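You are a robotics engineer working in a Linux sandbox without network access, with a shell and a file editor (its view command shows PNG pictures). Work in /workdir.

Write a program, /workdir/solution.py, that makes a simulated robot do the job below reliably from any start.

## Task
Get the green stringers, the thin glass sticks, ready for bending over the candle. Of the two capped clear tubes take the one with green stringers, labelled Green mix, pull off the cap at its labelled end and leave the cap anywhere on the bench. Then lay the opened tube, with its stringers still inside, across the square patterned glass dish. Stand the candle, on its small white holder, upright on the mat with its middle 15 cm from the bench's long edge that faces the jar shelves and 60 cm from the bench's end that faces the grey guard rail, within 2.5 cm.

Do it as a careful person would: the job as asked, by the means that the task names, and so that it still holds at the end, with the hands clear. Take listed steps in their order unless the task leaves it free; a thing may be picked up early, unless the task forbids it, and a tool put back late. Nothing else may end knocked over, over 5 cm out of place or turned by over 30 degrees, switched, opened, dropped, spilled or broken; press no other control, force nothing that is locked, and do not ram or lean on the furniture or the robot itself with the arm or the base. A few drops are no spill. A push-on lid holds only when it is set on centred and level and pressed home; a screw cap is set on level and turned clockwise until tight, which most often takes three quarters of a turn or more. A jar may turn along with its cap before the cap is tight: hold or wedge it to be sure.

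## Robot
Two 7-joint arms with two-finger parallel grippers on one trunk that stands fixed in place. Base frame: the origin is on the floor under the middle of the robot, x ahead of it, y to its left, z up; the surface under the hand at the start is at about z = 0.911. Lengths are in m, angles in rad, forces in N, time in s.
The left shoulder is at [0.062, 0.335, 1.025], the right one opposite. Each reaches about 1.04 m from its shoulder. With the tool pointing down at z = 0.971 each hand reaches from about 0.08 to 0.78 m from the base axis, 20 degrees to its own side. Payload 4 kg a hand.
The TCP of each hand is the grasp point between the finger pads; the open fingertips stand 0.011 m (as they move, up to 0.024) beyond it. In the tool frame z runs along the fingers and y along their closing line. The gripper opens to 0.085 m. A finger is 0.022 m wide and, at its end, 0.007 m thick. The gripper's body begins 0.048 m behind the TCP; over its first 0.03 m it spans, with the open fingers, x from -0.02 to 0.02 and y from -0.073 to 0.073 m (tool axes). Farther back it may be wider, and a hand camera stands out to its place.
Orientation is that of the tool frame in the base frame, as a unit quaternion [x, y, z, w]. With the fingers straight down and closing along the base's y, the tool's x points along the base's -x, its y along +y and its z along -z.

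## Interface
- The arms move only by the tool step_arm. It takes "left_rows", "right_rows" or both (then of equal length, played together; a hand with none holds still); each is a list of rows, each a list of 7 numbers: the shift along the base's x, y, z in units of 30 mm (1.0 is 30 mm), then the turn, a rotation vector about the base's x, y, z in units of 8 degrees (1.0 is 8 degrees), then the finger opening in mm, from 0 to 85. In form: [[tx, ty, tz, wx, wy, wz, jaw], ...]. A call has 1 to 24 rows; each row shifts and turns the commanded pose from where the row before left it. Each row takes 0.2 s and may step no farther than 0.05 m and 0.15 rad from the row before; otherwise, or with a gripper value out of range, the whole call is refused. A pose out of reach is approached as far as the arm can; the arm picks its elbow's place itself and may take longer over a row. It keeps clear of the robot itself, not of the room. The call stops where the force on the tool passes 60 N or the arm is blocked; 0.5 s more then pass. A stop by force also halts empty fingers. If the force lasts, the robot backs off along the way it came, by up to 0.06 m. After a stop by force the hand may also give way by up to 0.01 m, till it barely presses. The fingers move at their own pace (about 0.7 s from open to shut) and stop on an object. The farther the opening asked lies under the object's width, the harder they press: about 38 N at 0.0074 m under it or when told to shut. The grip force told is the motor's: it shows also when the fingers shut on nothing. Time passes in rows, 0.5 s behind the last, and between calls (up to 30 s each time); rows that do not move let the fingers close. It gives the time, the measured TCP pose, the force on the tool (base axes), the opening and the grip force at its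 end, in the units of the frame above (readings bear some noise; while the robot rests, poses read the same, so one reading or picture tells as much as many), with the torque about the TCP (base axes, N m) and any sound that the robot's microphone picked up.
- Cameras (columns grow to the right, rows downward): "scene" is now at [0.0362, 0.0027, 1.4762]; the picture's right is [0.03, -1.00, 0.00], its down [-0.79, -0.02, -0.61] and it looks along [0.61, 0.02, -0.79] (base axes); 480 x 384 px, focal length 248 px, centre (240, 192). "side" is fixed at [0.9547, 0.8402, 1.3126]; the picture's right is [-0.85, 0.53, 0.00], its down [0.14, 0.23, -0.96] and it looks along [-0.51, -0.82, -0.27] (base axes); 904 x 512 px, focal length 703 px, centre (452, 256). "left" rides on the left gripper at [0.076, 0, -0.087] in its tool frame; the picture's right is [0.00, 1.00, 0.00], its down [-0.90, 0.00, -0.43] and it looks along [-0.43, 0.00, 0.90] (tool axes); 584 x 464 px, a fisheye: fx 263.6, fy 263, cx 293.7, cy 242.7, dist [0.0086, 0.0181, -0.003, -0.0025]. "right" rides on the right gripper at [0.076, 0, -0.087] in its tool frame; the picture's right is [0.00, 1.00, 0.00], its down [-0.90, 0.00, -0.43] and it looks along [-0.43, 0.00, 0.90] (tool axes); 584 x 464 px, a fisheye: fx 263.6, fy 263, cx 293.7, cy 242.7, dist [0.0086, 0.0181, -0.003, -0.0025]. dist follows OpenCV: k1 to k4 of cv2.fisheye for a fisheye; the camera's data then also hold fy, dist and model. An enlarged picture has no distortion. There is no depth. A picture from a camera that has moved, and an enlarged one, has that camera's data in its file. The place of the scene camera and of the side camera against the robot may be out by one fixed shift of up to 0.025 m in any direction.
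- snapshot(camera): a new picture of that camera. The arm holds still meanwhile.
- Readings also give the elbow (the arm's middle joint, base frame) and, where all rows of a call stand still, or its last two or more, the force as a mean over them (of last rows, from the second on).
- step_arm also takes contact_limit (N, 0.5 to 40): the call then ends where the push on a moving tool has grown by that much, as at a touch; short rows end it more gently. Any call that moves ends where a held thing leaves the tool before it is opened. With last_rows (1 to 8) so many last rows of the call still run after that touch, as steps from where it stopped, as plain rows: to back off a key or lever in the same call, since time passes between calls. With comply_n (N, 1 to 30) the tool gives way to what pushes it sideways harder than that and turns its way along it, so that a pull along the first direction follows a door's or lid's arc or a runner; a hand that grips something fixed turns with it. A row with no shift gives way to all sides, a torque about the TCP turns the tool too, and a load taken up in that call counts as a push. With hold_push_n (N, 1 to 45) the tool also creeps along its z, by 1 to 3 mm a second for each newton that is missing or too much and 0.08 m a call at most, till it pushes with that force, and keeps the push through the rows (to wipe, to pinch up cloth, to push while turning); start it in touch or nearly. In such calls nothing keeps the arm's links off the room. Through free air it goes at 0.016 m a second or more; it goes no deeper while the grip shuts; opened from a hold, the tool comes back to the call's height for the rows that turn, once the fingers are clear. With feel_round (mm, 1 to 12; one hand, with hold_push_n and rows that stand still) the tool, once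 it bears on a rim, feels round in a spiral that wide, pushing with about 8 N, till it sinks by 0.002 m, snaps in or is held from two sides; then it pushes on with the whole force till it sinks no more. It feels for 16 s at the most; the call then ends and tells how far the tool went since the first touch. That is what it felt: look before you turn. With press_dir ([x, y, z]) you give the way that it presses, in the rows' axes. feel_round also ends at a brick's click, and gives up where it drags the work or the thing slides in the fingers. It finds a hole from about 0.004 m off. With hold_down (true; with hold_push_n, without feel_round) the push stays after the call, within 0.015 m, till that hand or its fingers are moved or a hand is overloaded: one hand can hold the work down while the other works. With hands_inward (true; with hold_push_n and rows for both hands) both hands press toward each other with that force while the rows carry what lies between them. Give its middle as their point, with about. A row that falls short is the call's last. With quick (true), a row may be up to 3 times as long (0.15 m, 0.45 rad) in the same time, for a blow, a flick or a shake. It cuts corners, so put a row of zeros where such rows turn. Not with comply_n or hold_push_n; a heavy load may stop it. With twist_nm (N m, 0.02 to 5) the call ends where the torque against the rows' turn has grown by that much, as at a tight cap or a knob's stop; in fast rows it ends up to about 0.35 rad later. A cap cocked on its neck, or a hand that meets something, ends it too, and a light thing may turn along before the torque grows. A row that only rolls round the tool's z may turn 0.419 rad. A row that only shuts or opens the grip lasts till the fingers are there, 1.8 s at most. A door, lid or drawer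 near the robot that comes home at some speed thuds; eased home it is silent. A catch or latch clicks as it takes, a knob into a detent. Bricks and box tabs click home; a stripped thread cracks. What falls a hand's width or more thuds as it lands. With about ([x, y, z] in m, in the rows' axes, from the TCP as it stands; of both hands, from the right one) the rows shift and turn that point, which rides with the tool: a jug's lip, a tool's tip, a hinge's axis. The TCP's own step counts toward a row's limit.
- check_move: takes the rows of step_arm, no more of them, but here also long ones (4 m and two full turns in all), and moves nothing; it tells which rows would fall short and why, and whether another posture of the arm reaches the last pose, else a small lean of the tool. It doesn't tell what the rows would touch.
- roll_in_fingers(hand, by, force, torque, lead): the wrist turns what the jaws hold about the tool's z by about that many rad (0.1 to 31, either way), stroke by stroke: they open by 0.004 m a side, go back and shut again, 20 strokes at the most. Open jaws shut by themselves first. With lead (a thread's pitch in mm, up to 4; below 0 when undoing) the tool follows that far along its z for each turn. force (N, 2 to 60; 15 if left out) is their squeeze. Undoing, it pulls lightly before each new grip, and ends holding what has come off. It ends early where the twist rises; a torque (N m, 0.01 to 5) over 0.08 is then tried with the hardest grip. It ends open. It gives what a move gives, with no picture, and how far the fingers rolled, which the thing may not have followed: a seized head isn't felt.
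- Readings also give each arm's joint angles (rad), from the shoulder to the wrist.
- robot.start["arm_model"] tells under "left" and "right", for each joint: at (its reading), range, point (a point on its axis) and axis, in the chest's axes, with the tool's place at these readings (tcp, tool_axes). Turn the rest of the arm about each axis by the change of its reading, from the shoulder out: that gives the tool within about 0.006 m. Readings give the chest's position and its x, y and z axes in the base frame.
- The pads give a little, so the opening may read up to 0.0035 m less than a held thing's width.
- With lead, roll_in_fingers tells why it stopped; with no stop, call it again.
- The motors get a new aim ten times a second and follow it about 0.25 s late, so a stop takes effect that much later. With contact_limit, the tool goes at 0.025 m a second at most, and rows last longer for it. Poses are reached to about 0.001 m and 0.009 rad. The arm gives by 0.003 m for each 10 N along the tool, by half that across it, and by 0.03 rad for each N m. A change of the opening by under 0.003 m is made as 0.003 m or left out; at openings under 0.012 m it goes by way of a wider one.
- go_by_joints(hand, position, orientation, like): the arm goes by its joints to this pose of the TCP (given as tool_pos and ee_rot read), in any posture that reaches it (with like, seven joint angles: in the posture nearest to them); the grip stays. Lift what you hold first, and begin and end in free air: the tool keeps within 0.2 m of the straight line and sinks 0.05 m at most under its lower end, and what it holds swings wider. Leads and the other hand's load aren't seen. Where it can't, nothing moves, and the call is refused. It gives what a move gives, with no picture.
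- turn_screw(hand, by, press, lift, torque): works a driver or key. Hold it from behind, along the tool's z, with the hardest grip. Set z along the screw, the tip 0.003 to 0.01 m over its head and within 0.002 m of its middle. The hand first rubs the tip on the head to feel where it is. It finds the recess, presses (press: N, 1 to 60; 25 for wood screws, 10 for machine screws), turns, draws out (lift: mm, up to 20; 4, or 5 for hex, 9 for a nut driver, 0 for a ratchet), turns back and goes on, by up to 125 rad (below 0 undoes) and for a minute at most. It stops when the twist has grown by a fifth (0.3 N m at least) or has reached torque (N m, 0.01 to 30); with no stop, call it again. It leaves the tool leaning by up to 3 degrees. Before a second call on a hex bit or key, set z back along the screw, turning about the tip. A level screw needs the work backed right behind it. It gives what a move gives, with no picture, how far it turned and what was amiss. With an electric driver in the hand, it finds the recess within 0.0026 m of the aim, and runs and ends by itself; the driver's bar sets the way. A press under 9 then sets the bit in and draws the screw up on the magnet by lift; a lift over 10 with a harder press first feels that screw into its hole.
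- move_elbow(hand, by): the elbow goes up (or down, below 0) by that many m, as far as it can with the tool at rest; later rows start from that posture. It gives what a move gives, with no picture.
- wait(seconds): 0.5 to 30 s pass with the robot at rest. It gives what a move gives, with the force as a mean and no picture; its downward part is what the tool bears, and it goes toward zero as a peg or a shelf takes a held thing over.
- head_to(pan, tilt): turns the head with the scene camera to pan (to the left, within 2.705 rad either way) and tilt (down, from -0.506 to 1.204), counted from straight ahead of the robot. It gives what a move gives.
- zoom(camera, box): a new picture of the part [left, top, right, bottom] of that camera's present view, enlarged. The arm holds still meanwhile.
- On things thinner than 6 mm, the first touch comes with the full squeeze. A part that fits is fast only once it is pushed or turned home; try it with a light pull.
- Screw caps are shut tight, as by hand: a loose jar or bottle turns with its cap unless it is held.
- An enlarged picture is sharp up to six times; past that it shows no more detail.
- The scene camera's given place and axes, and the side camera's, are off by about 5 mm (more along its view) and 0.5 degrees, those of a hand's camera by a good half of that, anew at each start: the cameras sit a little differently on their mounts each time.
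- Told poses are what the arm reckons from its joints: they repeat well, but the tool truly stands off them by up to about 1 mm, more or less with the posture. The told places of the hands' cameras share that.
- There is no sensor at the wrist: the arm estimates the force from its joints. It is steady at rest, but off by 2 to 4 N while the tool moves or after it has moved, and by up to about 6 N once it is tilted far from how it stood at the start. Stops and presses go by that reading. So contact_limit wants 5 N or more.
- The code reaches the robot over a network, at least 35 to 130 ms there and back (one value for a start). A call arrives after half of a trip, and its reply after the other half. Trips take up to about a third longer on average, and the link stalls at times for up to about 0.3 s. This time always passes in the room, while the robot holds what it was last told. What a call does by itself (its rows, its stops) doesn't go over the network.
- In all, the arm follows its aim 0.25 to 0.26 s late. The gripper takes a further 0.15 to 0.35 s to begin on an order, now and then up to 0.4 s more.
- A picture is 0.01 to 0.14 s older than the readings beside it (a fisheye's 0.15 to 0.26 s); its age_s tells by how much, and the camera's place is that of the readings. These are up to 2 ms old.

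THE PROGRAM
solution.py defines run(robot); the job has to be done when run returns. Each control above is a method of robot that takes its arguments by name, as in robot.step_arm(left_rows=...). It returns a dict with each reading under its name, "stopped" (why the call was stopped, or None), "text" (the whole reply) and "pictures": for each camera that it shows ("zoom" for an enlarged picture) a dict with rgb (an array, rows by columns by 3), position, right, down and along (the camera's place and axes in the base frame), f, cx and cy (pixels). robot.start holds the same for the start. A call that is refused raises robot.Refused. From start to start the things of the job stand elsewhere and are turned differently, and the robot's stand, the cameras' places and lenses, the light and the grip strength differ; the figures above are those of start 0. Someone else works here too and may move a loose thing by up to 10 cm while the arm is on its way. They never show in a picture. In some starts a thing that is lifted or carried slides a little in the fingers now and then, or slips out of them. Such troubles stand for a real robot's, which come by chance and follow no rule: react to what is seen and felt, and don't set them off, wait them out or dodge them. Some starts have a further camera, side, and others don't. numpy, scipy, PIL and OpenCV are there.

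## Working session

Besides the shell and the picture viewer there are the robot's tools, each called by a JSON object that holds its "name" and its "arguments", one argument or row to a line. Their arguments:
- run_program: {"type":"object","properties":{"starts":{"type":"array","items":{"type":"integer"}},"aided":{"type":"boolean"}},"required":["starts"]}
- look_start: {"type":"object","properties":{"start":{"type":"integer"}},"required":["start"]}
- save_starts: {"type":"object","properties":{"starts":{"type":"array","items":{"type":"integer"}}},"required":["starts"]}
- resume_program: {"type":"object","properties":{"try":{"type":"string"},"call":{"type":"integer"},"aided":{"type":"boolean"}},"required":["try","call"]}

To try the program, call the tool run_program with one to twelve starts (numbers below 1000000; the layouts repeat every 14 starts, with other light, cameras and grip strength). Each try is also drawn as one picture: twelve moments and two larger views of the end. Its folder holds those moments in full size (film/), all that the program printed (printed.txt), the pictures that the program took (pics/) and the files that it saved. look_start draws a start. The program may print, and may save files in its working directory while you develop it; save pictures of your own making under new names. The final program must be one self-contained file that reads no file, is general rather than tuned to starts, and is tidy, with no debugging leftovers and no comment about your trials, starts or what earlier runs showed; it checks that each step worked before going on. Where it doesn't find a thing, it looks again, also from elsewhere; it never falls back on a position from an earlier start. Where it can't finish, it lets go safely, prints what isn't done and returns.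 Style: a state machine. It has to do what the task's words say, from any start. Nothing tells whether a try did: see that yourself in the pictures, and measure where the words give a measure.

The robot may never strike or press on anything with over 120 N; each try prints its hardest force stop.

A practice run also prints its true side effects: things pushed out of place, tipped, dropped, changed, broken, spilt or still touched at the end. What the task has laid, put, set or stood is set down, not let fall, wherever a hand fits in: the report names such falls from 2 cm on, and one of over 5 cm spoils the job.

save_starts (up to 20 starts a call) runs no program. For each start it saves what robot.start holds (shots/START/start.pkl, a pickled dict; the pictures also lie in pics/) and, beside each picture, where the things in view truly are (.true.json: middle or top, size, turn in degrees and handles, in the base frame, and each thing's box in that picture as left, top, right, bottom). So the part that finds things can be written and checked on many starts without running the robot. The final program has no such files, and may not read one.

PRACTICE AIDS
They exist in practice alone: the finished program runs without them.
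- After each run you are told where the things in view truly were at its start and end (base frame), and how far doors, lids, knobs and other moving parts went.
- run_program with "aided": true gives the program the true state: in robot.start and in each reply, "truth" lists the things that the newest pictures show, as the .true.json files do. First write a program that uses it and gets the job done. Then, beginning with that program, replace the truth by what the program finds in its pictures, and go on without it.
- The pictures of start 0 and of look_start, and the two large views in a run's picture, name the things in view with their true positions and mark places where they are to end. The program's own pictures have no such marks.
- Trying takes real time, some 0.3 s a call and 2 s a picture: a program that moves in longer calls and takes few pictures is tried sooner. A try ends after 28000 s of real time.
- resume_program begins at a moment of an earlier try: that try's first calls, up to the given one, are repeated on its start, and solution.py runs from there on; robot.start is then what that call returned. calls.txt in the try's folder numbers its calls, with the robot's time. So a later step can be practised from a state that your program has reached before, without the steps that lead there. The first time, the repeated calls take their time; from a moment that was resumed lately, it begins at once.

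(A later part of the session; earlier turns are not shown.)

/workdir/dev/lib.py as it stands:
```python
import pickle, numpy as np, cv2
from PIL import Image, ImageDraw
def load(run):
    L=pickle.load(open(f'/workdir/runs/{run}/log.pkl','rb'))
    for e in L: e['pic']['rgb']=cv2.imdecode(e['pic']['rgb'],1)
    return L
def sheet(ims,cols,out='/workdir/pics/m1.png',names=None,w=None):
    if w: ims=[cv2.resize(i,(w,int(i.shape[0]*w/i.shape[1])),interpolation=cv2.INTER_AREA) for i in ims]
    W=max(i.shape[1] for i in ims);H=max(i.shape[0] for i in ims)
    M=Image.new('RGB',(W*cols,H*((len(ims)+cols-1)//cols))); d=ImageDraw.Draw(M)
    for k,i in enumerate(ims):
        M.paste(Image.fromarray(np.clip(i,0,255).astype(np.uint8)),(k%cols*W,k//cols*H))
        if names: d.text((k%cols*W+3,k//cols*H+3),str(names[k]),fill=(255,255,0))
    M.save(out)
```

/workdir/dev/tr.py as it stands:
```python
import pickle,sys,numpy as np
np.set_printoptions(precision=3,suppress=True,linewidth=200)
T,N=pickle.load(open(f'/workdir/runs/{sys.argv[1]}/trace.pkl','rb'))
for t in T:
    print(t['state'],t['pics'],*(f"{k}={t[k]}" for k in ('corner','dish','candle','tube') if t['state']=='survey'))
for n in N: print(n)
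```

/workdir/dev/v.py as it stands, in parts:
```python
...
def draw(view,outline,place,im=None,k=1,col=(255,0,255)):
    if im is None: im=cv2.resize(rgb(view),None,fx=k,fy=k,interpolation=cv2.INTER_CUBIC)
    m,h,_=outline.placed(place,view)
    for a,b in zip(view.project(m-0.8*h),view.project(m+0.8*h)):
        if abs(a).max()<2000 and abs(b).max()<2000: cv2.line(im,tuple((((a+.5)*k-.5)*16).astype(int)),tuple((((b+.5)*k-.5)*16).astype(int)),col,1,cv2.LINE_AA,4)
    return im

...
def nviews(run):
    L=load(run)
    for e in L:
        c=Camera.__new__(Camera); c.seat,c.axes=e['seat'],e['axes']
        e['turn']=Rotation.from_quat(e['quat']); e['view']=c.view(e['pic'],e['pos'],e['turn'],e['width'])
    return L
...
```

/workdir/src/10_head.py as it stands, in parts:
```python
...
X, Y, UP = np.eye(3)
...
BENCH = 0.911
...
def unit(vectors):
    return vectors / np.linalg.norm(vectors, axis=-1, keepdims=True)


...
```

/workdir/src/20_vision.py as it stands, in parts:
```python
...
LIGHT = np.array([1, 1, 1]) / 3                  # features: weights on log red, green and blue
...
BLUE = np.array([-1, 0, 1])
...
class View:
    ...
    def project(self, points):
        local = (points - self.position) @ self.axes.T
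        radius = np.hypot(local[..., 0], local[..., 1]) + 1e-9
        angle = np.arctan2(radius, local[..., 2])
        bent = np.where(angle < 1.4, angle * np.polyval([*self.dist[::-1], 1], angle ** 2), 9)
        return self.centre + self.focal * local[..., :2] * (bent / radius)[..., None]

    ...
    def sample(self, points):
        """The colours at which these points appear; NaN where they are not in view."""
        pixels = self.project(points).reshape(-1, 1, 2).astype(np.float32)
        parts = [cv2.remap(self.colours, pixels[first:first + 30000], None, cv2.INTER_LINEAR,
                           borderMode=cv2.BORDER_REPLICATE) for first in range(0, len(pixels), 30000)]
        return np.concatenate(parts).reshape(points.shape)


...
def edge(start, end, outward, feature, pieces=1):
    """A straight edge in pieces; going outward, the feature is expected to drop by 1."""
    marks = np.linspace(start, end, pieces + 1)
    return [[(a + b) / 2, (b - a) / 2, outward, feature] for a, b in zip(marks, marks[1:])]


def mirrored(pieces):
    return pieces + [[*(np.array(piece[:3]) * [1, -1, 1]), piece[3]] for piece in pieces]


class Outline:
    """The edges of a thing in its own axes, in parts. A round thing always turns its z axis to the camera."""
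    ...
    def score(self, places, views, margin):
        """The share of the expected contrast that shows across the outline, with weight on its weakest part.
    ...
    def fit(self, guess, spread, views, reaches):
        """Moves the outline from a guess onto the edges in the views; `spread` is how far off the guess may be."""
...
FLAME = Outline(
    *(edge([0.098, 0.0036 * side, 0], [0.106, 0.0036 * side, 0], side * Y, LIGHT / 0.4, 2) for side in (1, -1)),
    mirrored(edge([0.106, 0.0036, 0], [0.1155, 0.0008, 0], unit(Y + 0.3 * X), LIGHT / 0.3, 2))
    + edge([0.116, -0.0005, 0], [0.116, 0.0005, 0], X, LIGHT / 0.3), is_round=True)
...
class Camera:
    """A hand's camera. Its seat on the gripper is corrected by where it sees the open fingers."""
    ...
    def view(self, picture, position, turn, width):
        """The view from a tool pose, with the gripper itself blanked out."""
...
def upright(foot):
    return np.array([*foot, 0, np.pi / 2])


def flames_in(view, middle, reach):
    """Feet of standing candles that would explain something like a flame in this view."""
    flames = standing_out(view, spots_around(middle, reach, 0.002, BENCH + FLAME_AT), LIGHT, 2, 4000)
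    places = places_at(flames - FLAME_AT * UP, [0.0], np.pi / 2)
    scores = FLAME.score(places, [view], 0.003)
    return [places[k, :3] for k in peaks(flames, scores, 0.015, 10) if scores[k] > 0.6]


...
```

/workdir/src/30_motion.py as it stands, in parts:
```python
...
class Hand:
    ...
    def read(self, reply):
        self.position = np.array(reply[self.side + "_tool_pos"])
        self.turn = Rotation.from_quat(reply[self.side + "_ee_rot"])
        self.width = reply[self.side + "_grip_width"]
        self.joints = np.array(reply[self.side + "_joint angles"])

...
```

{"name": "run_program", "arguments": {
  "starts": [8,11,12,13,1,17],
  "aided": true
}}

```text
start 8: the program ran to its end; ended at 475 s after 284 calls; force stops 0; side effects: none; picture: runs/013_start8/film.png
truly, at the start (base frame, m): stringer tube middle [0.508, -0.276, 0.921], turned 69.0 degrees; fused glass dish middle [0.499, 0.271, 0.923], turned 82.0 degrees; kiln post middle [0.524, 0.0, 0.92], turned 87.0 degrees; mesh mat top [0.55, -0.04, 0.911], turned 90.0 degrees; stringer tube middle [0.518, -0.308, 0.921], turned 70.0 degrees; stringer bundle middle [0.506, -0.275, 0.92], turned 69.0 degrees; stringer section middle [0.38, 0.099, 0.912], turned to 0.0 degrees (shut 0.0, open 135.0); stringer bundle middle [0.516, -0.307, 0.92], turned 70.0 degrees; candle middle [0.524, 0.002, 0.968], turned 90.0 degrees; tweezers middle [0.457, -0.114, 0.912], turned -6.0 degrees; tweezers arm middle [0.469, -0.115, 0.916], turned to -0.0 degrees (shut 0.0, open 4.0); glass tile middle [0.671, 0.101, 0.915], turned 110.0 degrees; tube cap middle [0.671, -0.422, 0.916], turned 90.0 degrees; stringer section middle [0.711, -0.325, 0.914], turned to 0.0 degrees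 (shut 0.0, open 135.0); stringer section middle [0.715, -0.322, 0.915], turned to 0.0 degrees (shut 0.0, open 135.0); tube cap middle [0.713, -0.357, 0.921], turned 69.0 degrees
truly, at the end (base frame, m): stringer tube middle [0.503, 0.27, 0.934], turned 82.0 degrees; fused glass dish middle [0.499, 0.271, 0.923], turned 82.0 degrees; kiln post middle [0.425, -0.027, 0.92], turned 87.0 degrees; mesh mat top [0.55, -0.04, 0.911], turned 90.0 degrees; tube cap middle [0.503, -0.479, 0.915], turned -63.0 degrees; stringer bundle middle [0.503, 0.27, 0.933], turned 82.0 degrees; stringer bundle middle [0.516, -0.307, 0.92], turned 70.0 degrees; stringer tube middle [0.518, -0.308, 0.921], turned 70.0 degrees; tube cap middle [0.671, -0.422, 0.916], turned 90.0 degrees; stringer section middle [0.57, -0.258, 0.914], turned to -0.0 degrees (shut 0.0, open 135.0); stringer section middle [0.606, -0.274, 0.914], turned to -0.0 degrees (shut 0.0, open 135.0); stringer section middle [0.591, -0.265, 0.915], turned to -0.0 degrees (shut 0.0, open 135.0); stringer section middle [0.556, -0.248, 0.915], turned to -0.0 degrees (shut 0.0, open 135.0); stringer section middle [0.535, -0.241, 0.914], turned to -0.0 degrees (shut 0.0, open 135.0); tube cap middle [0.724, -0.385, 0.921], turned 70.0 degrees; thick glass stringer middle [0.61, -0.271, 0.915], turned 154.0 degrees
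truly, parts that move: stringer section turns from 0 (shut) to 135 (open) degrees: 0 at the start, 0 to 0 on the way, 0 at the end; tweezers arm turns from 0 (shut) to 4 (open) degrees: -0 at the start, -0 to -0 on the way, -0 at the end; stringer section turns from 0 (shut) to 135 (open) degrees: 0 at the start, 0 to 0 on the way, 0 at the end; stringer section turns from 0 (shut) to 135 (open) degrees: 0 at the start, 0 to 0 on the way, 0 at the end; stringer section turns from 0 (shut) to 135 (open) degrees: 0 at the start, 0 to 0 on the way, 0 at the end; stringer section turns from 0 (shut) to 135 (open) degrees: -0 at the start, -0 to -0 on the way, -0 at the end; stringer section turns from 0 (shut) to 135 (open) degrees: -0 at the start, -0 to -0 on the way, -0 at the end; stringer section turns from 0 (shut) to 135 (open) degrees: 0 at the start, 0 to 0 on the way, 0 at the end
take_candle: the candle no longer stands where it was seen
take_candle: the candle no longer stands where it was seen
take_candle: the candle no longer stands where it was seen
The job is done.
survey take_tube present_tube pull_cap put_cap lay_tube take_candle stand_candle survey take_candle recover survey take_candle recover survey take_candle recover survey

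start 11: the program ran to its end; ended at 282 s after 167 calls; force stops 0; side effects: none; picture: runs/013_start11/film.png
truly, at the start (base frame, m): stringer tube middle [0.458, -0.226, 0.921], turned 69.0 degrees; fused glass dish middle [0.402, 0.252, 0.923], turned -63.0 degrees; kiln post middle [0.474, 0.05, 0.92], turned 87.0 degrees; mesh mat top [0.5, 0.01, 0.911], turned 90.0 degrees; stringer bundle middle [0.456, -0.225, 0.92], turned 69.0 degrees; stringer tube middle [0.468, -0.258, 0.921], turned 70.0 degrees; stringer section middle [0.362, 0.144, 0.912], turned to 0.0 degrees (shut 0.0, open 135.0); stringer section middle [0.33, 0.149, 0.912], turned to 0.0 degrees (shut 0.0, open 135.0); stringer bundle middle [0.466, -0.258, 0.92], turned 70.0 degrees; stringer section middle [0.415, -0.157, 0.914], turned to -0.0 degrees (shut 0.0, open 135.0); candle middle [0.474, 0.052, 0.968], turned 90.0 degrees; stringer section middle [0.419, -0.153, 0.914], turned to -0.0 degrees (shut 0.0, open 135.0); stringer section middle [0.394, 0.139, 0.912], turned to -0.0 degrees (shut 0.0, open 135.0); stringer section middle [0.401, -0.147, 0.914], turned to 0.0 degrees (shut 0.0, open 135.0); stringer section middle [0.384, -0.137, 0.914], turned to -0.0 degrees (shut 0.0, open 135.0); stringer section middle [0.361, -0.112, 0.912], turned to -0.0 degrees (shut 0.0, open 135.0)
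truly, at the end (base frame, m): stringer tube middle [0.421, -0.122, 0.93], turned 20.0 degrees; fused glass dish middle [0.402, 0.252, 0.923], turned -63.0 degrees; kiln post middle [0.474, 0.05, 0.92], turned 87.0 degrees; mesh mat top [0.5, 0.01, 0.911], turned 90.0 degrees; stringer bundle middle [0.422, -0.125, 0.929], turned 20.0 degrees; tweezers arm middle [0.419, -0.065, 0.916], turned to -0.0 degrees (shut 0.0, open 4.0); stringer section middle [0.384, -0.137, 0.914], turned to -0.0 degrees (shut 0.0, open 135.0); stringer section middle [0.397, -0.13, 0.912], turned to -0.0 degrees (shut 0.0, open 135.0); stringer section middle [0.401, -0.147, 0.914], turned to 0.0 degrees (shut 0.0, open 135.0); stringer section middle [0.368, -0.109, 0.912], turned to 0.0 degrees (shut 0.0, open 135.0); tweezers middle [0.407, -0.064, 0.912], turned -6.0 degrees; stringer section middle [0.419, -0.153, 0.914], turned to -0.0 degrees (shut 0.0, open 135.0); stringer section middle [0.361, -0.112, 0.912], turned to -0.0 degrees (shut 0.0, open 135.0); stringer section middle [0.415, -0.157, 0.914], turned to -0.0 degrees (shut 0.0, open 135.0); stringer section middle [0.432, -0.147, 0.912], turned to -0.0 degrees (shut 0.0, open 135.0); stringer section middle [0.441, -0.144, 0.912], turned to -0.0 degrees (shut 0.0, open 135.0)
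truly, parts that move: stringer section turns from 0 (shut) to 135 (open) degrees: 0 at the start, 0 to 0 on the way, 0 at the end; stringer section turns from 0 (shut) to 135 (open) degrees: 0 at the start, 0 to 0 on the way, 0 at the end; stringer section turns from 0 (shut) to 135 (open) degrees: -0 at the start, -0 to -0 on the way, -0 at the end; stringer section turns from 0 (shut) to 135 (open) degrees: -0 at the start, -0 to -0 on the way, -0 at the end; stringer section turns from 0 (shut) to 135 (open) degrees: -0 at the start, -0 to -0 on the way, -0 at the end; stringer section turns from 0 (shut) to 135 (open) degrees: 0 at the start, 0 to 0 on the way, 0 at the end; stringer section turns from 0 (shut) to 135 (open) degrees: -0 at the start, -0 to -0 on the way, -0 at the end; stringer section turns from 0 (shut) to 135 (open) degrees: -0 at the start, -0 to -0 on the way, -0 at the end
pull_cap: the right arm fell short of its pose
survey: not found: dish
survey: not found: dish
survey: not found: dish
survey: not found: dish
survey: not found: dish
survey: not found: dish, candle
survey: not found: dish
survey: not found: dish
Not done: pulling off the cap; laying the tube across the dish; standing the candle at its place.
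survey take_tube present_tube pull_cap recover survey recover survey recover survey recover survey recover survey recover survey recover survey recover survey

start 12: the program ran to its end; ended at 172 s after 117 calls; force stops 0; side effects: none; picture: runs/013_start12/film.png
truly, at the start (base frame, m): stringer tube middle [0.458, -0.276, 0.921], turned 69.0 degrees; fused glass dish middle [0.377, 0.258, 0.923], turned -49.0 degrees; kiln post middle [0.474, 0.0, 0.92], turned 87.0 degrees; mesh mat top [0.5, -0.04, 0.911], turned 90.0 degrees; candle middle [0.474, 0.002, 0.968], turned 90.0 degrees; stringer section middle [0.491, 0.074, 0.912], turned to -0.0 degrees (shut 0.0, open 135.0); glass stringer middle [0.523, 0.069, 0.912], turned -9.0 degrees; tweezers middle [0.407, -0.114, 0.912], turned -6.0 degrees; tweezers arm middle [0.419, -0.115, 0.916], turned to -0.0 degrees (shut 0.0, open 4.0); stringer section middle [0.556, 0.064, 0.912], turned to -0.0 degrees (shut 0.0, open 135.0); stringer section middle [0.332, -0.142, 0.912], turned to 0.0 degrees (shut 0.0, open 135.0); stringer section middle [0.325, -0.145, 0.912], turned to -0.0 degrees (shut 0.0, open 135.0); stringer section middle [0.384, -0.187, 0.914], turned to -0.0 degrees (shut 0.0, open 135.0); stringer section middle [0.368, -0.159, 0.912], turned to 0.0 degrees (shut 0.0, open 135.0); stringer section middle [0.588, 0.059, 0.912], turned to -0.0 degrees (shut 0.0, open 135.0); stringer section middle [0.419, -0.203, 0.914], turned to -0.0 degrees (shut 0.0, open 135.0)
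truly, at the end (base frame, m): stringer tube middle [0.376, 0.255, 0.934], turned -49.0 degrees; fused glass dish middle [0.377, 0.258, 0.923], turned -49.0 degrees; kiln post middle [0.371, -0.023, 0.92], turned 87.0 degrees; mesh mat top [0.5, -0.04, 0.911], turned 90.0 degrees; tube cap middle [0.49, -0.492, 0.915], turned -110.0 degrees; tube cap middle [0.621, -0.422, 0.916], turned 90.0 degrees; stringer bundle middle [0.466, -0.308, 0.92], turned 70.0 degrees; tube cap middle [0.674, -0.385, 0.921], turned 70.0 degrees; stringer tube middle [0.468, -0.308, 0.921], turned 70.0 degrees; stringer section middle [0.626, -0.308, 0.914], turned to 0.0 degrees (shut 0.0, open 135.0); thick glass stringer middle [0.591, -0.291, 0.914], turned 154.0 degrees; stringer section middle [0.612, -0.299, 0.915], turned to 0.0 degrees (shut 0.0, open 135.0); stringer bundle middle [0.377, 0.256, 0.933], turned -49.0 degrees; stringer section middle [0.595, -0.288, 0.915], turned to 0.0 degrees (shut 0.0, open 135.0); thick glass stringer middle [0.577, -0.282, 0.915], turned 154.0 degrees; stringer section middle [0.647, -0.316, 0.915], turned to 0.0 degrees (shut 0.0, open 135.0)
truly, parts that move: stringer section turns from 0 (shut) to 135 (open) degrees: -0 at the start, -0 to -0 on the way, -0 at the end; tweezers arm turns from 0 (shut) to 4 (open) degrees: -0 at the start, -0 to -0 on the way, -0 at the end; stringer section turns from 0 (shut) to 135 (open) degrees: -0 at the start, -0 to -0 on the way, -0 at the end; stringer section turns from 0 (shut) to 135 (open) degrees: 0 at the start, 0 to 0 on the way, 0 at the end; stringer section turns from 0 (shut) to 135 (open) degrees: -0 at the start, -0 to -0 on the way, -0 at the end; stringer section turns from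 0 (shut) to 135 (open) degrees: -0 at the start, -0 to -0 on the way, -0 at the end; stringer section turns from 0 (shut) to 135 (open) degrees: 0 at the start, 0 to 0 on the way, 0 at the end; stringer section turns from 0 (shut) to 135 (open) degrees: -0 at the start, -0 to -0 on the way, -0 at the end
The job is done.
survey take_tube present_tube pull_cap put_cap lay_tube take_candle stand_candle survey

start 13: the program ran to its end; ended at 270 s after 157 calls; force stops 0; side effects: stringer tube was let fall 2 cm into its place; picture: runs/013_start13/film.png
truly, at the start (base frame, m): stringer tube middle [0.458, -0.226, 0.921], turned 69.0 degrees; fused glass dish middle [0.36, 0.266, 0.923], turned 72.0 degrees; kiln post middle [0.474, 0.05, 0.92], turned 87.0 degrees; mesh mat top [0.5, 0.01, 0.911], turned 90.0 degrees; stringer tube middle [0.467, -0.258, 0.921], turned 70.0 degrees; candle middle [0.474, 0.052, 0.968], turned 90.0 degrees; stringer bundle middle [0.456, -0.226, 0.92], turned 69.0 degrees; stringer section middle [0.362, 0.144, 0.912], turned to 0.0 degrees (shut 0.0, open 135.0); stringer section middle [0.33, 0.149, 0.912], turned to 0.0 degrees (shut 0.0, open 135.0); stringer bundle middle [0.466, -0.258, 0.92], turned 70.0 degrees; stringer section middle [0.394, 0.139, 0.912], turned to -0.0 degrees (shut 0.0, open 135.0); stringer section middle [0.401, -0.147, 0.914], turned to 0.0 degrees (shut 0.0, open 135.0); stringer section middle [0.384, -0.137, 0.914], turned to -0.0 degrees (shut 0.0, open 135.0); stringer section middle [0.489, -0.187, 0.915], turned to -0.0 degrees (shut 0.0, open 135.0); stringer section middle [0.361, -0.112, 0.912], turned to -0.0 degrees (shut 0.0, open 135.0); stringer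 section middle [0.368, -0.109, 0.912], turned to 0.0 degrees (shut 0.0, open 135.0)
truly, at the end (base frame, m): stringer tube middle [0.436, -0.114, 0.931], turned -163.0 degrees; fused glass dish middle [0.36, 0.266, 0.923], turned 72.0 degrees; kiln post middle [0.474, 0.05, 0.92], turned 87.0 degrees; mesh mat top [0.5, 0.01, 0.911], turned 90.0 degrees; stringer bundle middle [0.437, -0.117, 0.93], turned 12.0 degrees; tweezers arm middle [0.419, -0.065, 0.916], turned to -0.0 degrees (shut 0.0, open 4.0); stringer section middle [0.405, -0.126, 0.912], turned to -0.0 degrees (shut 0.0, open 135.0); stringer section middle [0.385, -0.137, 0.914], turned to -0.0 degrees (shut 0.0, open 135.0); stringer section middle [0.397, -0.13, 0.912], turned to -0.0 degrees (shut 0.0, open 135.0); tweezers middle [0.407, -0.064, 0.912], turned -6.0 degrees; stringer section middle [0.368, -0.109, 0.912], turned to 0.0 degrees (shut 0.0, open 135.0); stringer section middle [0.402, -0.147, 0.914], turned to 0.0 degrees (shut 0.0, open 135.0); stringer section middle [0.361, -0.112, 0.912], turned to -0.0 degrees (shut 0.0, open 135.0); stringer section middle [0.42, -0.154, 0.914], turned to -0.0 degrees (shut 0.0, open 135.0); stringer section middle [0.416, -0.157, 0.914], turned to 0.0 degrees (shut 0.0, open 135.0); stringer section middle [0.432, -0.147, 0.912], turned to -0.0 degrees (shut 0.0, open 135.0)
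truly, parts that move: stringer section turns from 0 (shut) to 135 (open) degrees: 0 at the start, 0 to 0 on the way, 0 at the end; stringer section turns from 0 (shut) to 135 (open) degrees: 0 at the start, 0 to 0 on the way, 0 at the end; stringer section turns from 0 (shut) to 135 (open) degrees: -0 at the start, -0 to -0 on the way, -0 at the end; stringer section turns from 0 (shut) to 135 (open) degrees: 0 at the start, 0 to 0 on the way, -0 at the end; stringer section turns from 0 (shut) to 135 (open) degrees: -0 at the start, -0 to -0 on the way, -0 at the end; stringer section turns from 0 (shut) to 135 (open) degrees: -0 at the start, -0 to -0 on the way, -0 at the end; stringer section turns from 0 (shut) to 135 (open) degrees: -0 at the start, -0 to -0 on the way, -0 at the end; stringer section turns from 0 (shut) to 135 (open) degrees: 0 at the start, 0 to 0 on the way, 0 at the end
pull_cap: the right arm fell short of its pose
survey: not found: dish
survey: not found: dish
survey: not found: dish
survey: not found: dish
survey: the right arm was stopped: stopped in row 1 (left hand): the held thing left the tool; the commanded pose is now the measured one
survey: not found: dish
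survey: not found: dish
survey: not found: dish
Not done: pulling off the cap; laying the tube across the dish; standing the candle at its place.
survey take_tube present_tube pull_cap recover survey recover survey recover survey recover survey recover survey recover survey recover survey recover survey

start 1: the program ran to its end; ended at 193 s after 123 calls; force stops 0; side effects: none; picture: runs/013_start1/film.png
truly, at the start (base frame, m): stringer tube middle [0.508, -0.226, 0.921], turned 69.0 degrees; fused glass dish middle [0.477, 0.306, 0.923], turned -79.0 degrees; kiln post middle [0.524, 0.05, 0.92], turned 87.0 degrees; mesh mat top [0.55, 0.01, 0.911], turned 90.0 degrees; stringer tube middle [0.518, -0.258, 0.921], turned 70.0 degrees; stringer bundle middle [0.506, -0.225, 0.92], turned 69.0 degrees; stringer bundle middle [0.516, -0.257, 0.92], turned 70.0 degrees; stringer section middle [0.38, 0.149, 0.912], turned to 0.0 degrees (shut 0.0, open 135.0); stringer section middle [0.375, -0.095, 0.912], turned to -0.0 degrees (shut 0.0, open 135.0); stringer section middle [0.382, -0.092, 0.912], turned to 0.0 degrees (shut 0.0, open 135.0); candle middle [0.524, 0.052, 0.968], turned 90.0 degrees; tweezers middle [0.457, -0.064, 0.912], turned -6.0 degrees; tweezers arm middle [0.469, -0.065, 0.916], turned to -0.0 degrees (shut 0.0, open 4.0); tube cap middle [0.671, -0.372, 0.916], turned 90.0 degrees; stringer section middle [0.702, -0.263, 0.914], turned to 0.0 degrees (shut 0.0, open 135.0); stringer section middle [0.71, -0.248, 0.912], turned to 0.0 degrees (shut 0.0, open 135.0)
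truly, at the end (base frame, m): stringer tube middle [0.477, 0.307, 0.934], turned 102.0 degrees; fused glass dish middle [0.477, 0.306, 0.923], turned -79.0 degrees; kiln post middle [0.424, 0.024, 0.92], turned 87.0 degrees; mesh mat top [0.55, 0.01, 0.911], turned 90.0 degrees; tube cap middle [0.541, -0.428, 0.915], turned -67.0 degrees; stringer bundle middle [0.475, 0.307, 0.933], turned 102.0 degrees; tube cap middle [0.671, -0.372, 0.916], turned 90.0 degrees; stringer bundle middle [0.516, -0.258, 0.92], turned 70.0 degrees; stringer tube middle [0.518, -0.258, 0.921], turned 70.0 degrees; tube cap middle [0.724, -0.335, 0.921], turned 70.0 degrees; thick glass stringer middle [0.641, -0.241, 0.914], turned 154.0 degrees; stringer section middle [0.606, -0.224, 0.914], turned to -0.0 degrees (shut 0.0, open 135.0); stringer section middle [0.676, -0.258, 0.914], turned to 0.0 degrees (shut 0.0, open 135.0); thick glass stringer middle [0.627, -0.232, 0.915], turned 154.0 degrees; stringer section middle [0.662, -0.249, 0.915], turned to 0.0 degrees (shut 0.0, open 135.0); stringer section middle [0.645, -0.238, 0.915], turned to 0.0 degrees (shut 0.0, open 135.0)
truly, parts that move: stringer section turns from 0 (shut) to 135 (open) degrees: 0 at the start, 0 to 0 on the way, 0 at the end; stringer section turns from 0 (shut) to 135 (open) degrees: -0 at the start, -0 to -0 on the way, -0 at the end; stringer section turns from 0 (shut) to 135 (open) degrees: 0 at the start, 0 to 0 on the way, 0 at the end; tweezers arm turns from 0 (shut) to 4 (open) degrees: -0 at the start, -0 to -0 on the way, -0 at the end; stringer section turns from 0 (shut) to 135 (open) degrees: 0 at the start, 0 to 0 on the way, 0 at the end; stringer section turns from 0 (shut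) to 135 (open) degrees: 0 at the start, 0 to 0 on the way, 0 at the end; stringer section turns from 0 (shut) to 135 (open) degrees: 0 at the start, 0 to 0 on the way, 0 at the end; stringer section turns from 0 (shut) to 135 (open) degrees: -0 at the start, -0 to -0 on the way, -0 at the end
The job is done.
survey take_tube present_tube pull_cap put_cap lay_tube take_candle stand_candle survey

start 17: the program ran to its end; ended at 187 s after 122 calls; force stops 0; side effects: none; picture: runs/013_start17/film.png
truly, at the start (base frame, m): stringer tube middle [0.458, -0.226, 0.921], turned 69.0 degrees; fused glass dish middle [0.372, 0.274, 0.923], turned -17.0 degrees; kiln post middle [0.474, 0.05, 0.92], turned 87.0 degrees; mesh mat top [0.5, 0.01, 0.911], turned 90.0 degrees; candle middle [0.474, 0.052, 0.968], turned 90.0 degrees; stringer section middle [0.384, -0.137, 0.914], turned to -0.0 degrees (shut 0.0, open 135.0); stringer section middle [0.325, -0.095, 0.912], turned to -0.0 degrees (shut 0.0, open 135.0); stringer section middle [0.332, -0.092, 0.912], turned to 0.0 degrees (shut 0.0, open 135.0); stringer bundle middle [0.456, -0.225, 0.92], turned 69.0 degrees; tweezers middle [0.407, -0.064, 0.912], turned -6.0 degrees; stringer tube middle [0.468, -0.258, 0.921], turned 70.0 degrees; tweezers arm middle [0.419, -0.065, 0.916], turned to -0.0 degrees (shut 0.0, open 4.0); stringer bundle middle [0.466, -0.258, 0.92], turned 70.0 degrees; stringer section middle [0.546, -0.212, 0.914], turned to -0.0 degrees (shut 0.0, open 135.0); stringer section middle [0.551, -0.196, 0.912], turned to -0.0 degrees (shut 0.0, open 135.0); glass tile middle [0.621, 0.151, 0.915], turned 110.0 degrees
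truly, at the end (base frame, m): stringer tube middle [0.373, 0.272, 0.934], turned 73.0 degrees; fused glass dish middle [0.372, 0.274, 0.923], turned -17.0 degrees; kiln post middle [0.374, 0.025, 0.92], turned 86.0 degrees; mesh mat top [0.5, 0.01, 0.911], turned 90.0 degrees; tube cap middle [0.534, -0.429, 0.915], turned -66.0 degrees; tube cap middle [0.621, -0.372, 0.916], turned 90.0 degrees; stringer bundle middle [0.373, 0.272, 0.933], turned 73.0 degrees; tube cap middle [0.674, -0.335, 0.921], turned 70.0 degrees; stringer bundle middle [0.466, -0.258, 0.92], turned 70.0 degrees; stringer tube middle [0.468, -0.258, 0.921], turned 70.0 degrees; stringer section middle [0.626, -0.258, 0.914], turned to 0.0 degrees (shut 0.0, open 135.0); stringer section middle [0.661, -0.275, 0.914], turned to 0.0 degrees (shut 0.0, open 135.0); stringer section middle [0.647, -0.266, 0.915], turned to 0.0 degrees (shut 0.0, open 135.0); stringer section middle [0.612, -0.249, 0.915], turned to 0.0 degrees (shut 0.0, open 135.0); thick glass stringer middle [0.591, -0.241, 0.914], turned 154.0 degrees; stringer tube middle [0.658, -0.269, 0.919], turned -116.0 degrees
truly, parts that move: stringer section turns from 0 (shut) to 135 (open) degrees: -0 at the start, -0 to -0 on the way, -0 at the end; stringer section turns from 0 (shut) to 135 (open) degrees: -0 at the start, -0 to -0 on the way, -0 at the end; stringer section turns from 0 (shut) to 135 (open) degrees: 0 at the start, 0 to 0 on the way, 0 at the end; tweezers arm turns from 0 (shut) to 4 (open) degrees: -0 at the start, -0 to -0 on the way, -0 at the end; stringer section turns from 0 (shut) to 135 (open) degrees: -0 at the start, -0 to -0 on the way, -0 at the end; stringer section turns from 0 (shut) to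 135 (open) degrees: -0 at the start, -0 to -0 on the way, -0 at the end; stringer section turns from 0 (shut) to 135 (open) degrees: -0 at the start, -0 to -0 on the way, -0 at the end; stringer section turns from 0 (shut) to 135 (open) degrees: -0 at the start, -0 to -0 on the way, -0 at the end
The job is done.
survey take_tube present_tube pull_cap put_cap lay_tube take_candle stand_candle survey
```

```bash
cd /workdir && python3 - <<'EOF'
import pickle,numpy as np
from scipy.spatial.transform import Rotation as R
for run in ('013_start11','013_start13'):
    C=pickle.load(open(f'runs/{run}/calls.pkl','rb'))
    for k,c in enumerate(C,1):
        r=c['reply']
        if c['state']=='pull_cap' and 'right_rows' in c['args']:
            print(run,k,len(c['args']['right_rows']),r['right_tool_pos'],r['right_joint angles'],r['right_elbow'],R.from_quat(r['right_ee_rot']).as_euler('ZYX',degrees=True).round(1),r['text'].split('chest axes')[-1][60:400].replace('\n',' | '))
EOF
python3 dev/tr.py 013_start8 | grep -v "^("; python3 dev/tr.py 013_start11 | grep -v "^(" | grep survey | cut -c1-180
```

```text
013_start11 41 6 [0.4571, -0.4002, 1.0346] [-0.84, 0.869, -0.536, 1.189, -0.384, 1.892, 2.25] [0.2689, -0.572, 1.2989] [ 109.6  -60.7 -179.6]  | head pan, tilt: [0.082, 0.958]
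013_start11 44 3 [0.5123, -0.375, 0.9749] [-0.724, 1.016, -0.524, 1.082, -0.374, 1.812, 2.225] [0.3222, -0.571, 1.249] [ 109.6  -60.8 -179.4] an, tilt: [0.082, 0.958]
013_start11 47 5 [0.5019, -0.3436, 0.9679] [-0.712, 0.974, -0.536, 1.204, -0.38, 1.714, 2.234] [0.3182, -0.5608, 1.2641] [ 109.9  -60.4 -179.4] an, tilt: [0.082, 0.958]
013_start11 48 1 [0.5019, -0.3438, 0.968] [-0.714, 0.972, -0.538, 1.208, -0.38, 1.707, 2.241] [0.3169, -0.5609, 1.2652] [110.6 -60.1 179.7] an, tilt: [0.082, 0.958]
013_start11 49 9 [0.5065, -0.3526, 0.9682] [-0.712, 0.998, -0.538, 1.157, -0.374, 1.749, 2.238] [0.3221, -0.565, 1.2562] [111.3 -60.8 179.6] an, tilt: [0.082, 0.958]
013_start11 50 5 [0.5116, -0.3719, 0.968] [-0.726, 1.005, -0.525, 1.112, -0.361, 1.773, 2.232] [0.32, -0.569, 1.2528] [ 109.8  -59.6 -180. ] an, tilt: [0.082, 0.958] | heard: pop
013_start13 41 6 [0.4581, -0.3977, 1.0344] [-0.838, 0.866, -0.531, 1.197, -0.394, 1.881, 2.255] [0.268, -0.5709, 1.3] [110.1 -61.  179.6] , 1.0]] | head pan, tilt: [0.075, 1.103]
013_start13 44 3 [0.5135, -0.372, 0.9735] [-0.721, 1.018, -0.517, 1.087, -0.382, 1.805, 2.231] [0.323, -0.5699, 1.249] [ 109.9  -61.2 -180. ]  | head pan, tilt: [0.075, 1.103]
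013_start13 47 5 [0.503, -0.3422, 0.9694] [-0.716, 0.967, -0.532, 1.216, -0.394, 1.7, 2.244] [0.316, -0.5611, 1.2661] [110.4 -60.4 179.2] an, tilt: [0.075, 1.103]
013_start13 48 1 [0.5025, -0.342, 0.9693] [-0.717, 0.965, -0.532, 1.22, -0.394, 1.698, 2.244] [0.315, -0.561, 1.2671] [110.4 -60.4 179.2] an, tilt: [0.075, 1.103]
013_start13 49 9 [0.5071, -0.3509, 0.9703] [-0.714, 0.993, -0.532, 1.164, -0.387, 1.744, 2.241] [0.3209, -0.564, 1.2569] [111.3 -61.2 179. ] an, tilt: [0.075, 1.103]
013_start13 50 6 [0.5117, -0.3719, 0.9698] [-0.73, 0.997, -0.518, 1.122, -0.372, 1.768, 2.232] [0.3179, -0.5689, 1.2559] [ 109.1  -59.6 -180. ] an, tilt: [0.075, 1.103] | heard: pop
survey 5 corner=[ 0.275 -0.624  0.911  0.001  0.   ] dish=[ 0.501  0.27   0.911 -0.135  0.   ] candle=[0.527 0.001 0.911] tube=[ 0.508 -0.276  0.923 -0.373 -0.001]
take_tube 9
present_tube 11
pull_cap 15
put_cap 15
lay_tube 24
take_candle 27
stand_candle 27
survey 38 corner=[ 0.275 -0.624  0.911  0.001  0.   ] dish=[ 0.501  0.27   0.911 -0.137  0.   ] candle=[ 0.616 -0.34   0.911] tube=[ 0.506  0.268  0.926 -0.128  0.016]
take_candle 40
recover 40
survey 51 corner=[ 0.275 -0.624  0.911  0.001  0.   ] dish=[ 0.501  0.27   0.911 -0.137  0.   ] candle=[ 0.594 -0.337  0.911] tube=[ 0.506  0.267  0.926 -0.127  0.018]
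take_candle 53
recover 53
survey 64 corner=[ 0.275 -0.624  0.911  0.001  0.   ] dish=[ 0.501  0.27   0.911 -0.137  0.   ] candle=[0.211 0.014 0.911] tube=[ 0.506  0.268  0.927 -0.128  0.016]
take_candle 66
recover 66
survey 77 corner=[ 0.275 -0.624  0.911  0.001  0.   ] dish=[ 0.501  0.27   0.911 -0.137  0.   ] candle=[ 0.428 -0.025  0.911] tube=[ 0.506  0.268  0.928 -0.129  0.013]
survey 5 corner=[ 0.223 -0.572  0.911 -0.001  0.   ] dish=[0.404 0.253 0.911 0.465 0.   ] candle=[0.474 0.054 0.911] tube=[ 0.458 -0.224  0.921 -0.372 -0.006]
survey 18 corner=[ 0.223 -0.572  0.911 -0.001  0.   ] dish=None candle=[ 0.421 -0.176  0.911] tube=[ 0.458 -0.224  0.921 -0.372 -0.006]
survey 22 corner=[ 0.223 -0.572  0.911 -0.001  0.   ] dish=None candle=[ 0.422 -0.18   0.911] tube=[ 0.458 -0.224  0.921 -0.372 -0.006]
survey 26 corner=[ 0.223 -0.572  0.911 -0.001  0.   ] dish=None candle=[ 0.483 -0.244  0.911] tube=[ 0.458 -0.224  0.921 -0.372 -0.006]
survey 30 corner=[ 0.223 -0.572  0.911 -0.001  0.   ] dish=None candle=[ 0.421 -0.176  0.911] tube=[ 0.458 -0.224  0.921 -0.372 -0.006]
survey 34 corner=[ 0.223 -0.572  0.911 -0.001  0.   ] dish=None candle=[ 0.422 -0.178  0.911] tube=[ 0.458 -0.224  0.921 -0.372 -0.006]
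survey 38 corner=[ 0.223 -0.572  0.911 -0.001  0.   ] dish=None candle=None tube=[ 0.458 -0.224  0.921 -0.372 -0.006]
survey 42 corner=[ 0.223 -0.572  0.911 -0.001  0.   ] dish=None candle=[ 0.422 -0.178  0.911] tube=[ 0.458 -0.224  0.921 -0.372 -0.006]
survey 46 corner=[ 0.223 -0.572  0.911 -0.001  0.   ] dish=None candle=[ 0.423 -0.181  0.911] tube=[ 0.458 -0.224  0.921 -0.372 -0.006]
```

```bash
cd /workdir && python3 - <<'EOF'
import pickle
C=pickle.load(open('runs/012_start8/calls.pkl','rb')); r=C[96]['reply']; print(r['text'][-400:]); print(r.keys())
C=pickle.load(open('runs/013_start11/calls.pkl','rb')); r=C[49]['reply']; print({k:v for k,v in r.items() if 'heard' in k or 'sound' in k},[C[k]['reply']['right_wrist_force'] for k in (47,48,49)])
EOF
cat > dev/t7.py <<'EOF'
exec(open('/workdir/dev/v.py').read())
L=nviews('013_start8'); K=np.array([0.425,-0.025,BENCH]); ims=[];nm=[]
for k in range(27,38):
    v=L[k]['view']; c=v.project(K+0.06*UP); im=L[k]['pic']['rgb']
    p=FLAME.fit(upright(K),[0.005,0.005,0.001,0,0],[v],(0.006,0.004,0.003))
    ims.append(cv2.resize(cv2.getRectSubPix(im,(120,120),tuple(map(float,c))),None,fx=2.5,fy=2.5,interpolation=cv2.INTER_CUBIC)); nm.append(f"{k} {L[k]['side']} {FLAME.score(p,[v],0.003):.2f} n={len(flames_in(v,[0.52,0],[0.32,0.62]))} d={np.linalg.norm(v.position-K-0.1*UP):.2f}")
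sheet(ims,4,names=nm)
EOF
python3 dev/t7.py
```

```text
]
right_moment: [0.36, -0.2, -0.1]
right_grip_width: 0.0195
right_finger_force: 39.3
right_joint angles: [-0.756, 0.866, -0.501, 1.075, -0.145, 1.653, 1.271]
right_elbow: [0.2879, -0.5531, 1.3001]
right joints allow a turn about the tool's z of: [4.887, -2.618]
chest position: [-0.0001, -0.0001, 1.0248]
chest axes: [[1.0, 0.0, 0.0], [0.0, 1.0, 0.0], [0.0, 0.0, 1.0]]
head pan, tilt: [-0.136, 0.951]
dict_keys(['stopped', 'text', 'clock', 'left_tool_pos', 'left_ee_rot', 'left_wrist_force', 'left_moment', 'left_grip_width', 'left_finger_force', 'left_joint angles', 'left_elbow', 'right_tool_pos', 'right_ee_rot', 'right_wrist_force', 'right_moment', 'right_grip_width', 'right_finger_force', 'right_joint angles', 'right_elbow', "right joints allow a turn about the tool's z of", 'chest position', 'chest axes', 'head pan, tilt'])
{'heard': 'pop'} [[1.3, -1.9, -0.6], [-7.9, 16.6, 0.2], [-0.4, 0.7, -0.6]]
```

View /workdir/pics/m1.png

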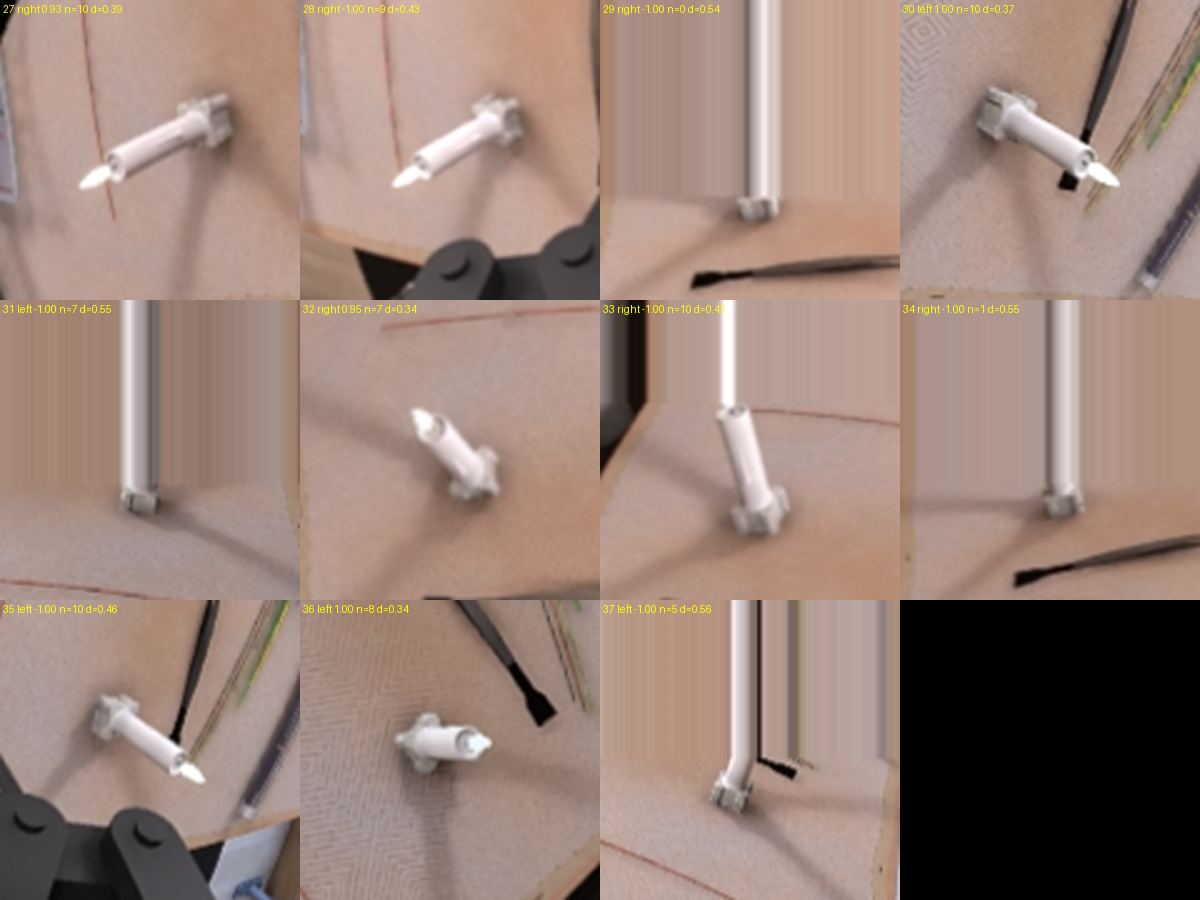

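```bash
cd /workdir && cat > dev/mk.py <<'EOF'
exec(open('/workdir/dev/v.py').read())
import os
out=[]
for run in sorted(os.listdir('/workdir/runs')):
    if run<'011' or not os.path.exists(f'/workdir/runs/{run}/log.pkl'): continue
    L=pickle.load(open(f'/workdir/runs/{run}/log.pkl','rb')); seen=set(); posts=[[t['centre'] for t in e['truth'] if t['name']=='kiln post'] for e in L]
    if not any(posts): continue
    first=[p for p in posts if p][0][0]; last=[p for p in posts if p][-1][0]; moved=False; prev=None
    for k,e in enumerate(L):
        if e['tag']=='survey' and prev=='take_candle': moved=True
        prev=e['tag']; key=(e['side'],moved,*np.round(e['pos'],2))
        if key in seen: continue
        seen.add(key); e['K']=np.array([*(last if moved else first)[:2],BENCH]); e['id']=f'{run}:{k}'; out.append(e)
pickle.dump(out,open('/workdir/dev/pool.pkl','wb')); print(len(out))
EOF
python3 dev/mk.py
cat >> dev/v.py <<'EOF'
def pool(sel=lambda e:True):
    for e in pickle.load(open('/workdir/dev/pool.pkl','rb')):
        if not sel(e): continue
        e['pic']['rgb']=cv2.imdecode(e['pic']['rgb'],1)
        c=Camera.__new__(Camera); c.seat,c.axes=e['seat'],e['axes']
        e['turn']=Rotation.from_quat(e['quat']); e['view']=c.view(e['pic'],e['pos'],e['turn'],e['width'])
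        yield e
EOF
cat > dev/t8.py <<'EOF'
exec(open('/workdir/dev/v.py').read())
import warnings; warnings.simplefilter('ignore')
rows=[]
for e in pool(lambda e:e['tag'] in('survey','take_candle','take_tube')):
    v=e['view']; K=e['K']+[0,0.002,0]
    p=FLAME.fit(upright(K),[0.004,0.004,0.001,0,0],[v],(0.006,0.004,0.003)); s=FLAME.score(p,[v],0.003)
    if s<0: continue
    ac=unit(np.cross(v.position-K,UP)); zs=np.linspace(0.03,0.08,6)[:,None]*UP
    f=lambda off:np.nanmean(v.sample(p[:3]+zs+off*ac),0)
    d=[f(sg*0.0057)-f(sg*0.0117) for sg in(1,-1)]
    fl=v.sample(p[:3]+0.104*UP); 
    rows.append([s,*(x@LIGHT for x in d),*(x@BLUE for x in d),np.exp(fl).min()-16,*(p[:2]-e['K'][:2])*1000])
rows=np.array(rows); print(len(rows)); print(np.nanpercentile(rows,[0,2,10,50,90,100],axis=0))
EOF
python3 dev/t8.py
```

```text
298
103
[[  0.57  -0.52  -0.26  -0.08   0.02 216.67  -3.08  -1.32]
 [  0.79  -0.49  -0.17  -0.07   0.04 218.87  -1.93  -0.17]
 [  0.88  -0.45   0.    -0.05   0.08 224.71  -0.95   0.77]
 [  1.    -0.18   0.26   0.04   0.11 251.95   0.55   2.59]
 [  1.     0.35   0.42   0.17   0.16 254.96   2.69   5.38]
 [  1.     0.77   0.62   0.22   0.23 255.     3.82   6.53]]
```

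```bash
cd /workdir && cat > dev/t9.py <<'EOF'
exec(open('/workdir/dev/v.py').read())
import warnings; warnings.simplefilter('ignore')
SHAFT=Outline(mirrored(edge([0.028,0.0087,0],[0.084,0.0087,0],Y,BLUE/0.1,6)),is_round=True)
Tr=[];Fa=[];ims=[];nm=[];miss=0
for n,e in enumerate(pool(lambda e:e['tag'] in('survey','take_candle','take_tube'))):
    v=e['view']; got=False
    for f in flames_in(v,[0.52,0],[0.32,0.62]):
        p=upright(f); ax=np.linspace(0.03,0.08,8)[:,None]*UP; body=v.sample(f+ax)
        row=[FLAME.score(p,[v],0.003),np.exp(v.sample(f+0.104*UP)).min()-16,SHAFT.score(p,[v],0.004),np.nanmean(body@BLUE),np.nanstd(body@LIGHT),np.nanmean(body@LIGHT)-v.sample(f+0.104*UP)@LIGHT]
        if np.linalg.norm(f-e['K'])<0.012: Tr.append(row); got=True
        else:
            Fa.append(row)
            if row[0]>0.75 and row[1]>205 and row[2]>0.1 and len(ims)<24:
                im=draw(v,FLAME,p); im=draw(v,SHAFT,p,im); ims.append(cv2.resize(cv2.getRectSubPix(im,(80,80),tuple(map(float,v.project(f+0.08*UP)))),None,fx=2.5,fy=2.5)); nm.append('%.2f %d %.2f'%tuple(row[:3]))
    if not got and FLAME.score(upright(e['K']+[0,0.002,0]),[v],0.003)>0: miss+=1
Tr,Fa=np.array(Tr),np.array(Fa); print(len(Tr),len(Fa),'missed',miss)
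print(np.nanpercentile(Tr,[0,2,10,50,100],axis=0)); print(np.nanpercentile(Fa,[0,50,90,98,100],axis=0))
for a,b,c in((0.6,205,-1),(0.75,205,-1),(0.75,205,0.1),(0.7,205,0.2),(0.7,205,0.3)): print(a,b,c,[int(((X[:,0]>a)&(X[:,1]>b)&(X[:,2]>c)).sum()) for X in(Tr,Fa)])
sheet(ims,6,names=nm)
EOF
python3 dev/t9.py
```

```text
113 1410 missed 0
[[  0.62 201.07  -0.25  -0.24   0.01  -0.86]
 [  0.7  219.2    0.07  -0.22   0.02  -0.58]
 [  0.88 226.4    0.25  -0.15   0.02  -0.5 ]
 [  1.   252.45   0.81  -0.07   0.05  -0.31]
 [  1.   255.     1.    -0.     0.25   0.07]]
[[  0.6   28.92  -1.    -0.98   0.    -1.93]
 [  0.82 174.5    0.13  -0.13   0.16  -0.43]
 [  0.97 222.18   0.77   0.05   0.41   0.01]
 [  1.   240.05   1.     0.16   0.7    0.25]
 [  1.   255.     1.     0.34   0.91   0.94]]
0.6 205 -1 [112, 331]
0.75 205 -1 [109, 214]
0.75 205 0.1 [105, 152]
0.7 205 0.2 [102, 170]
0.7 205 0.3 [96, 143]
```

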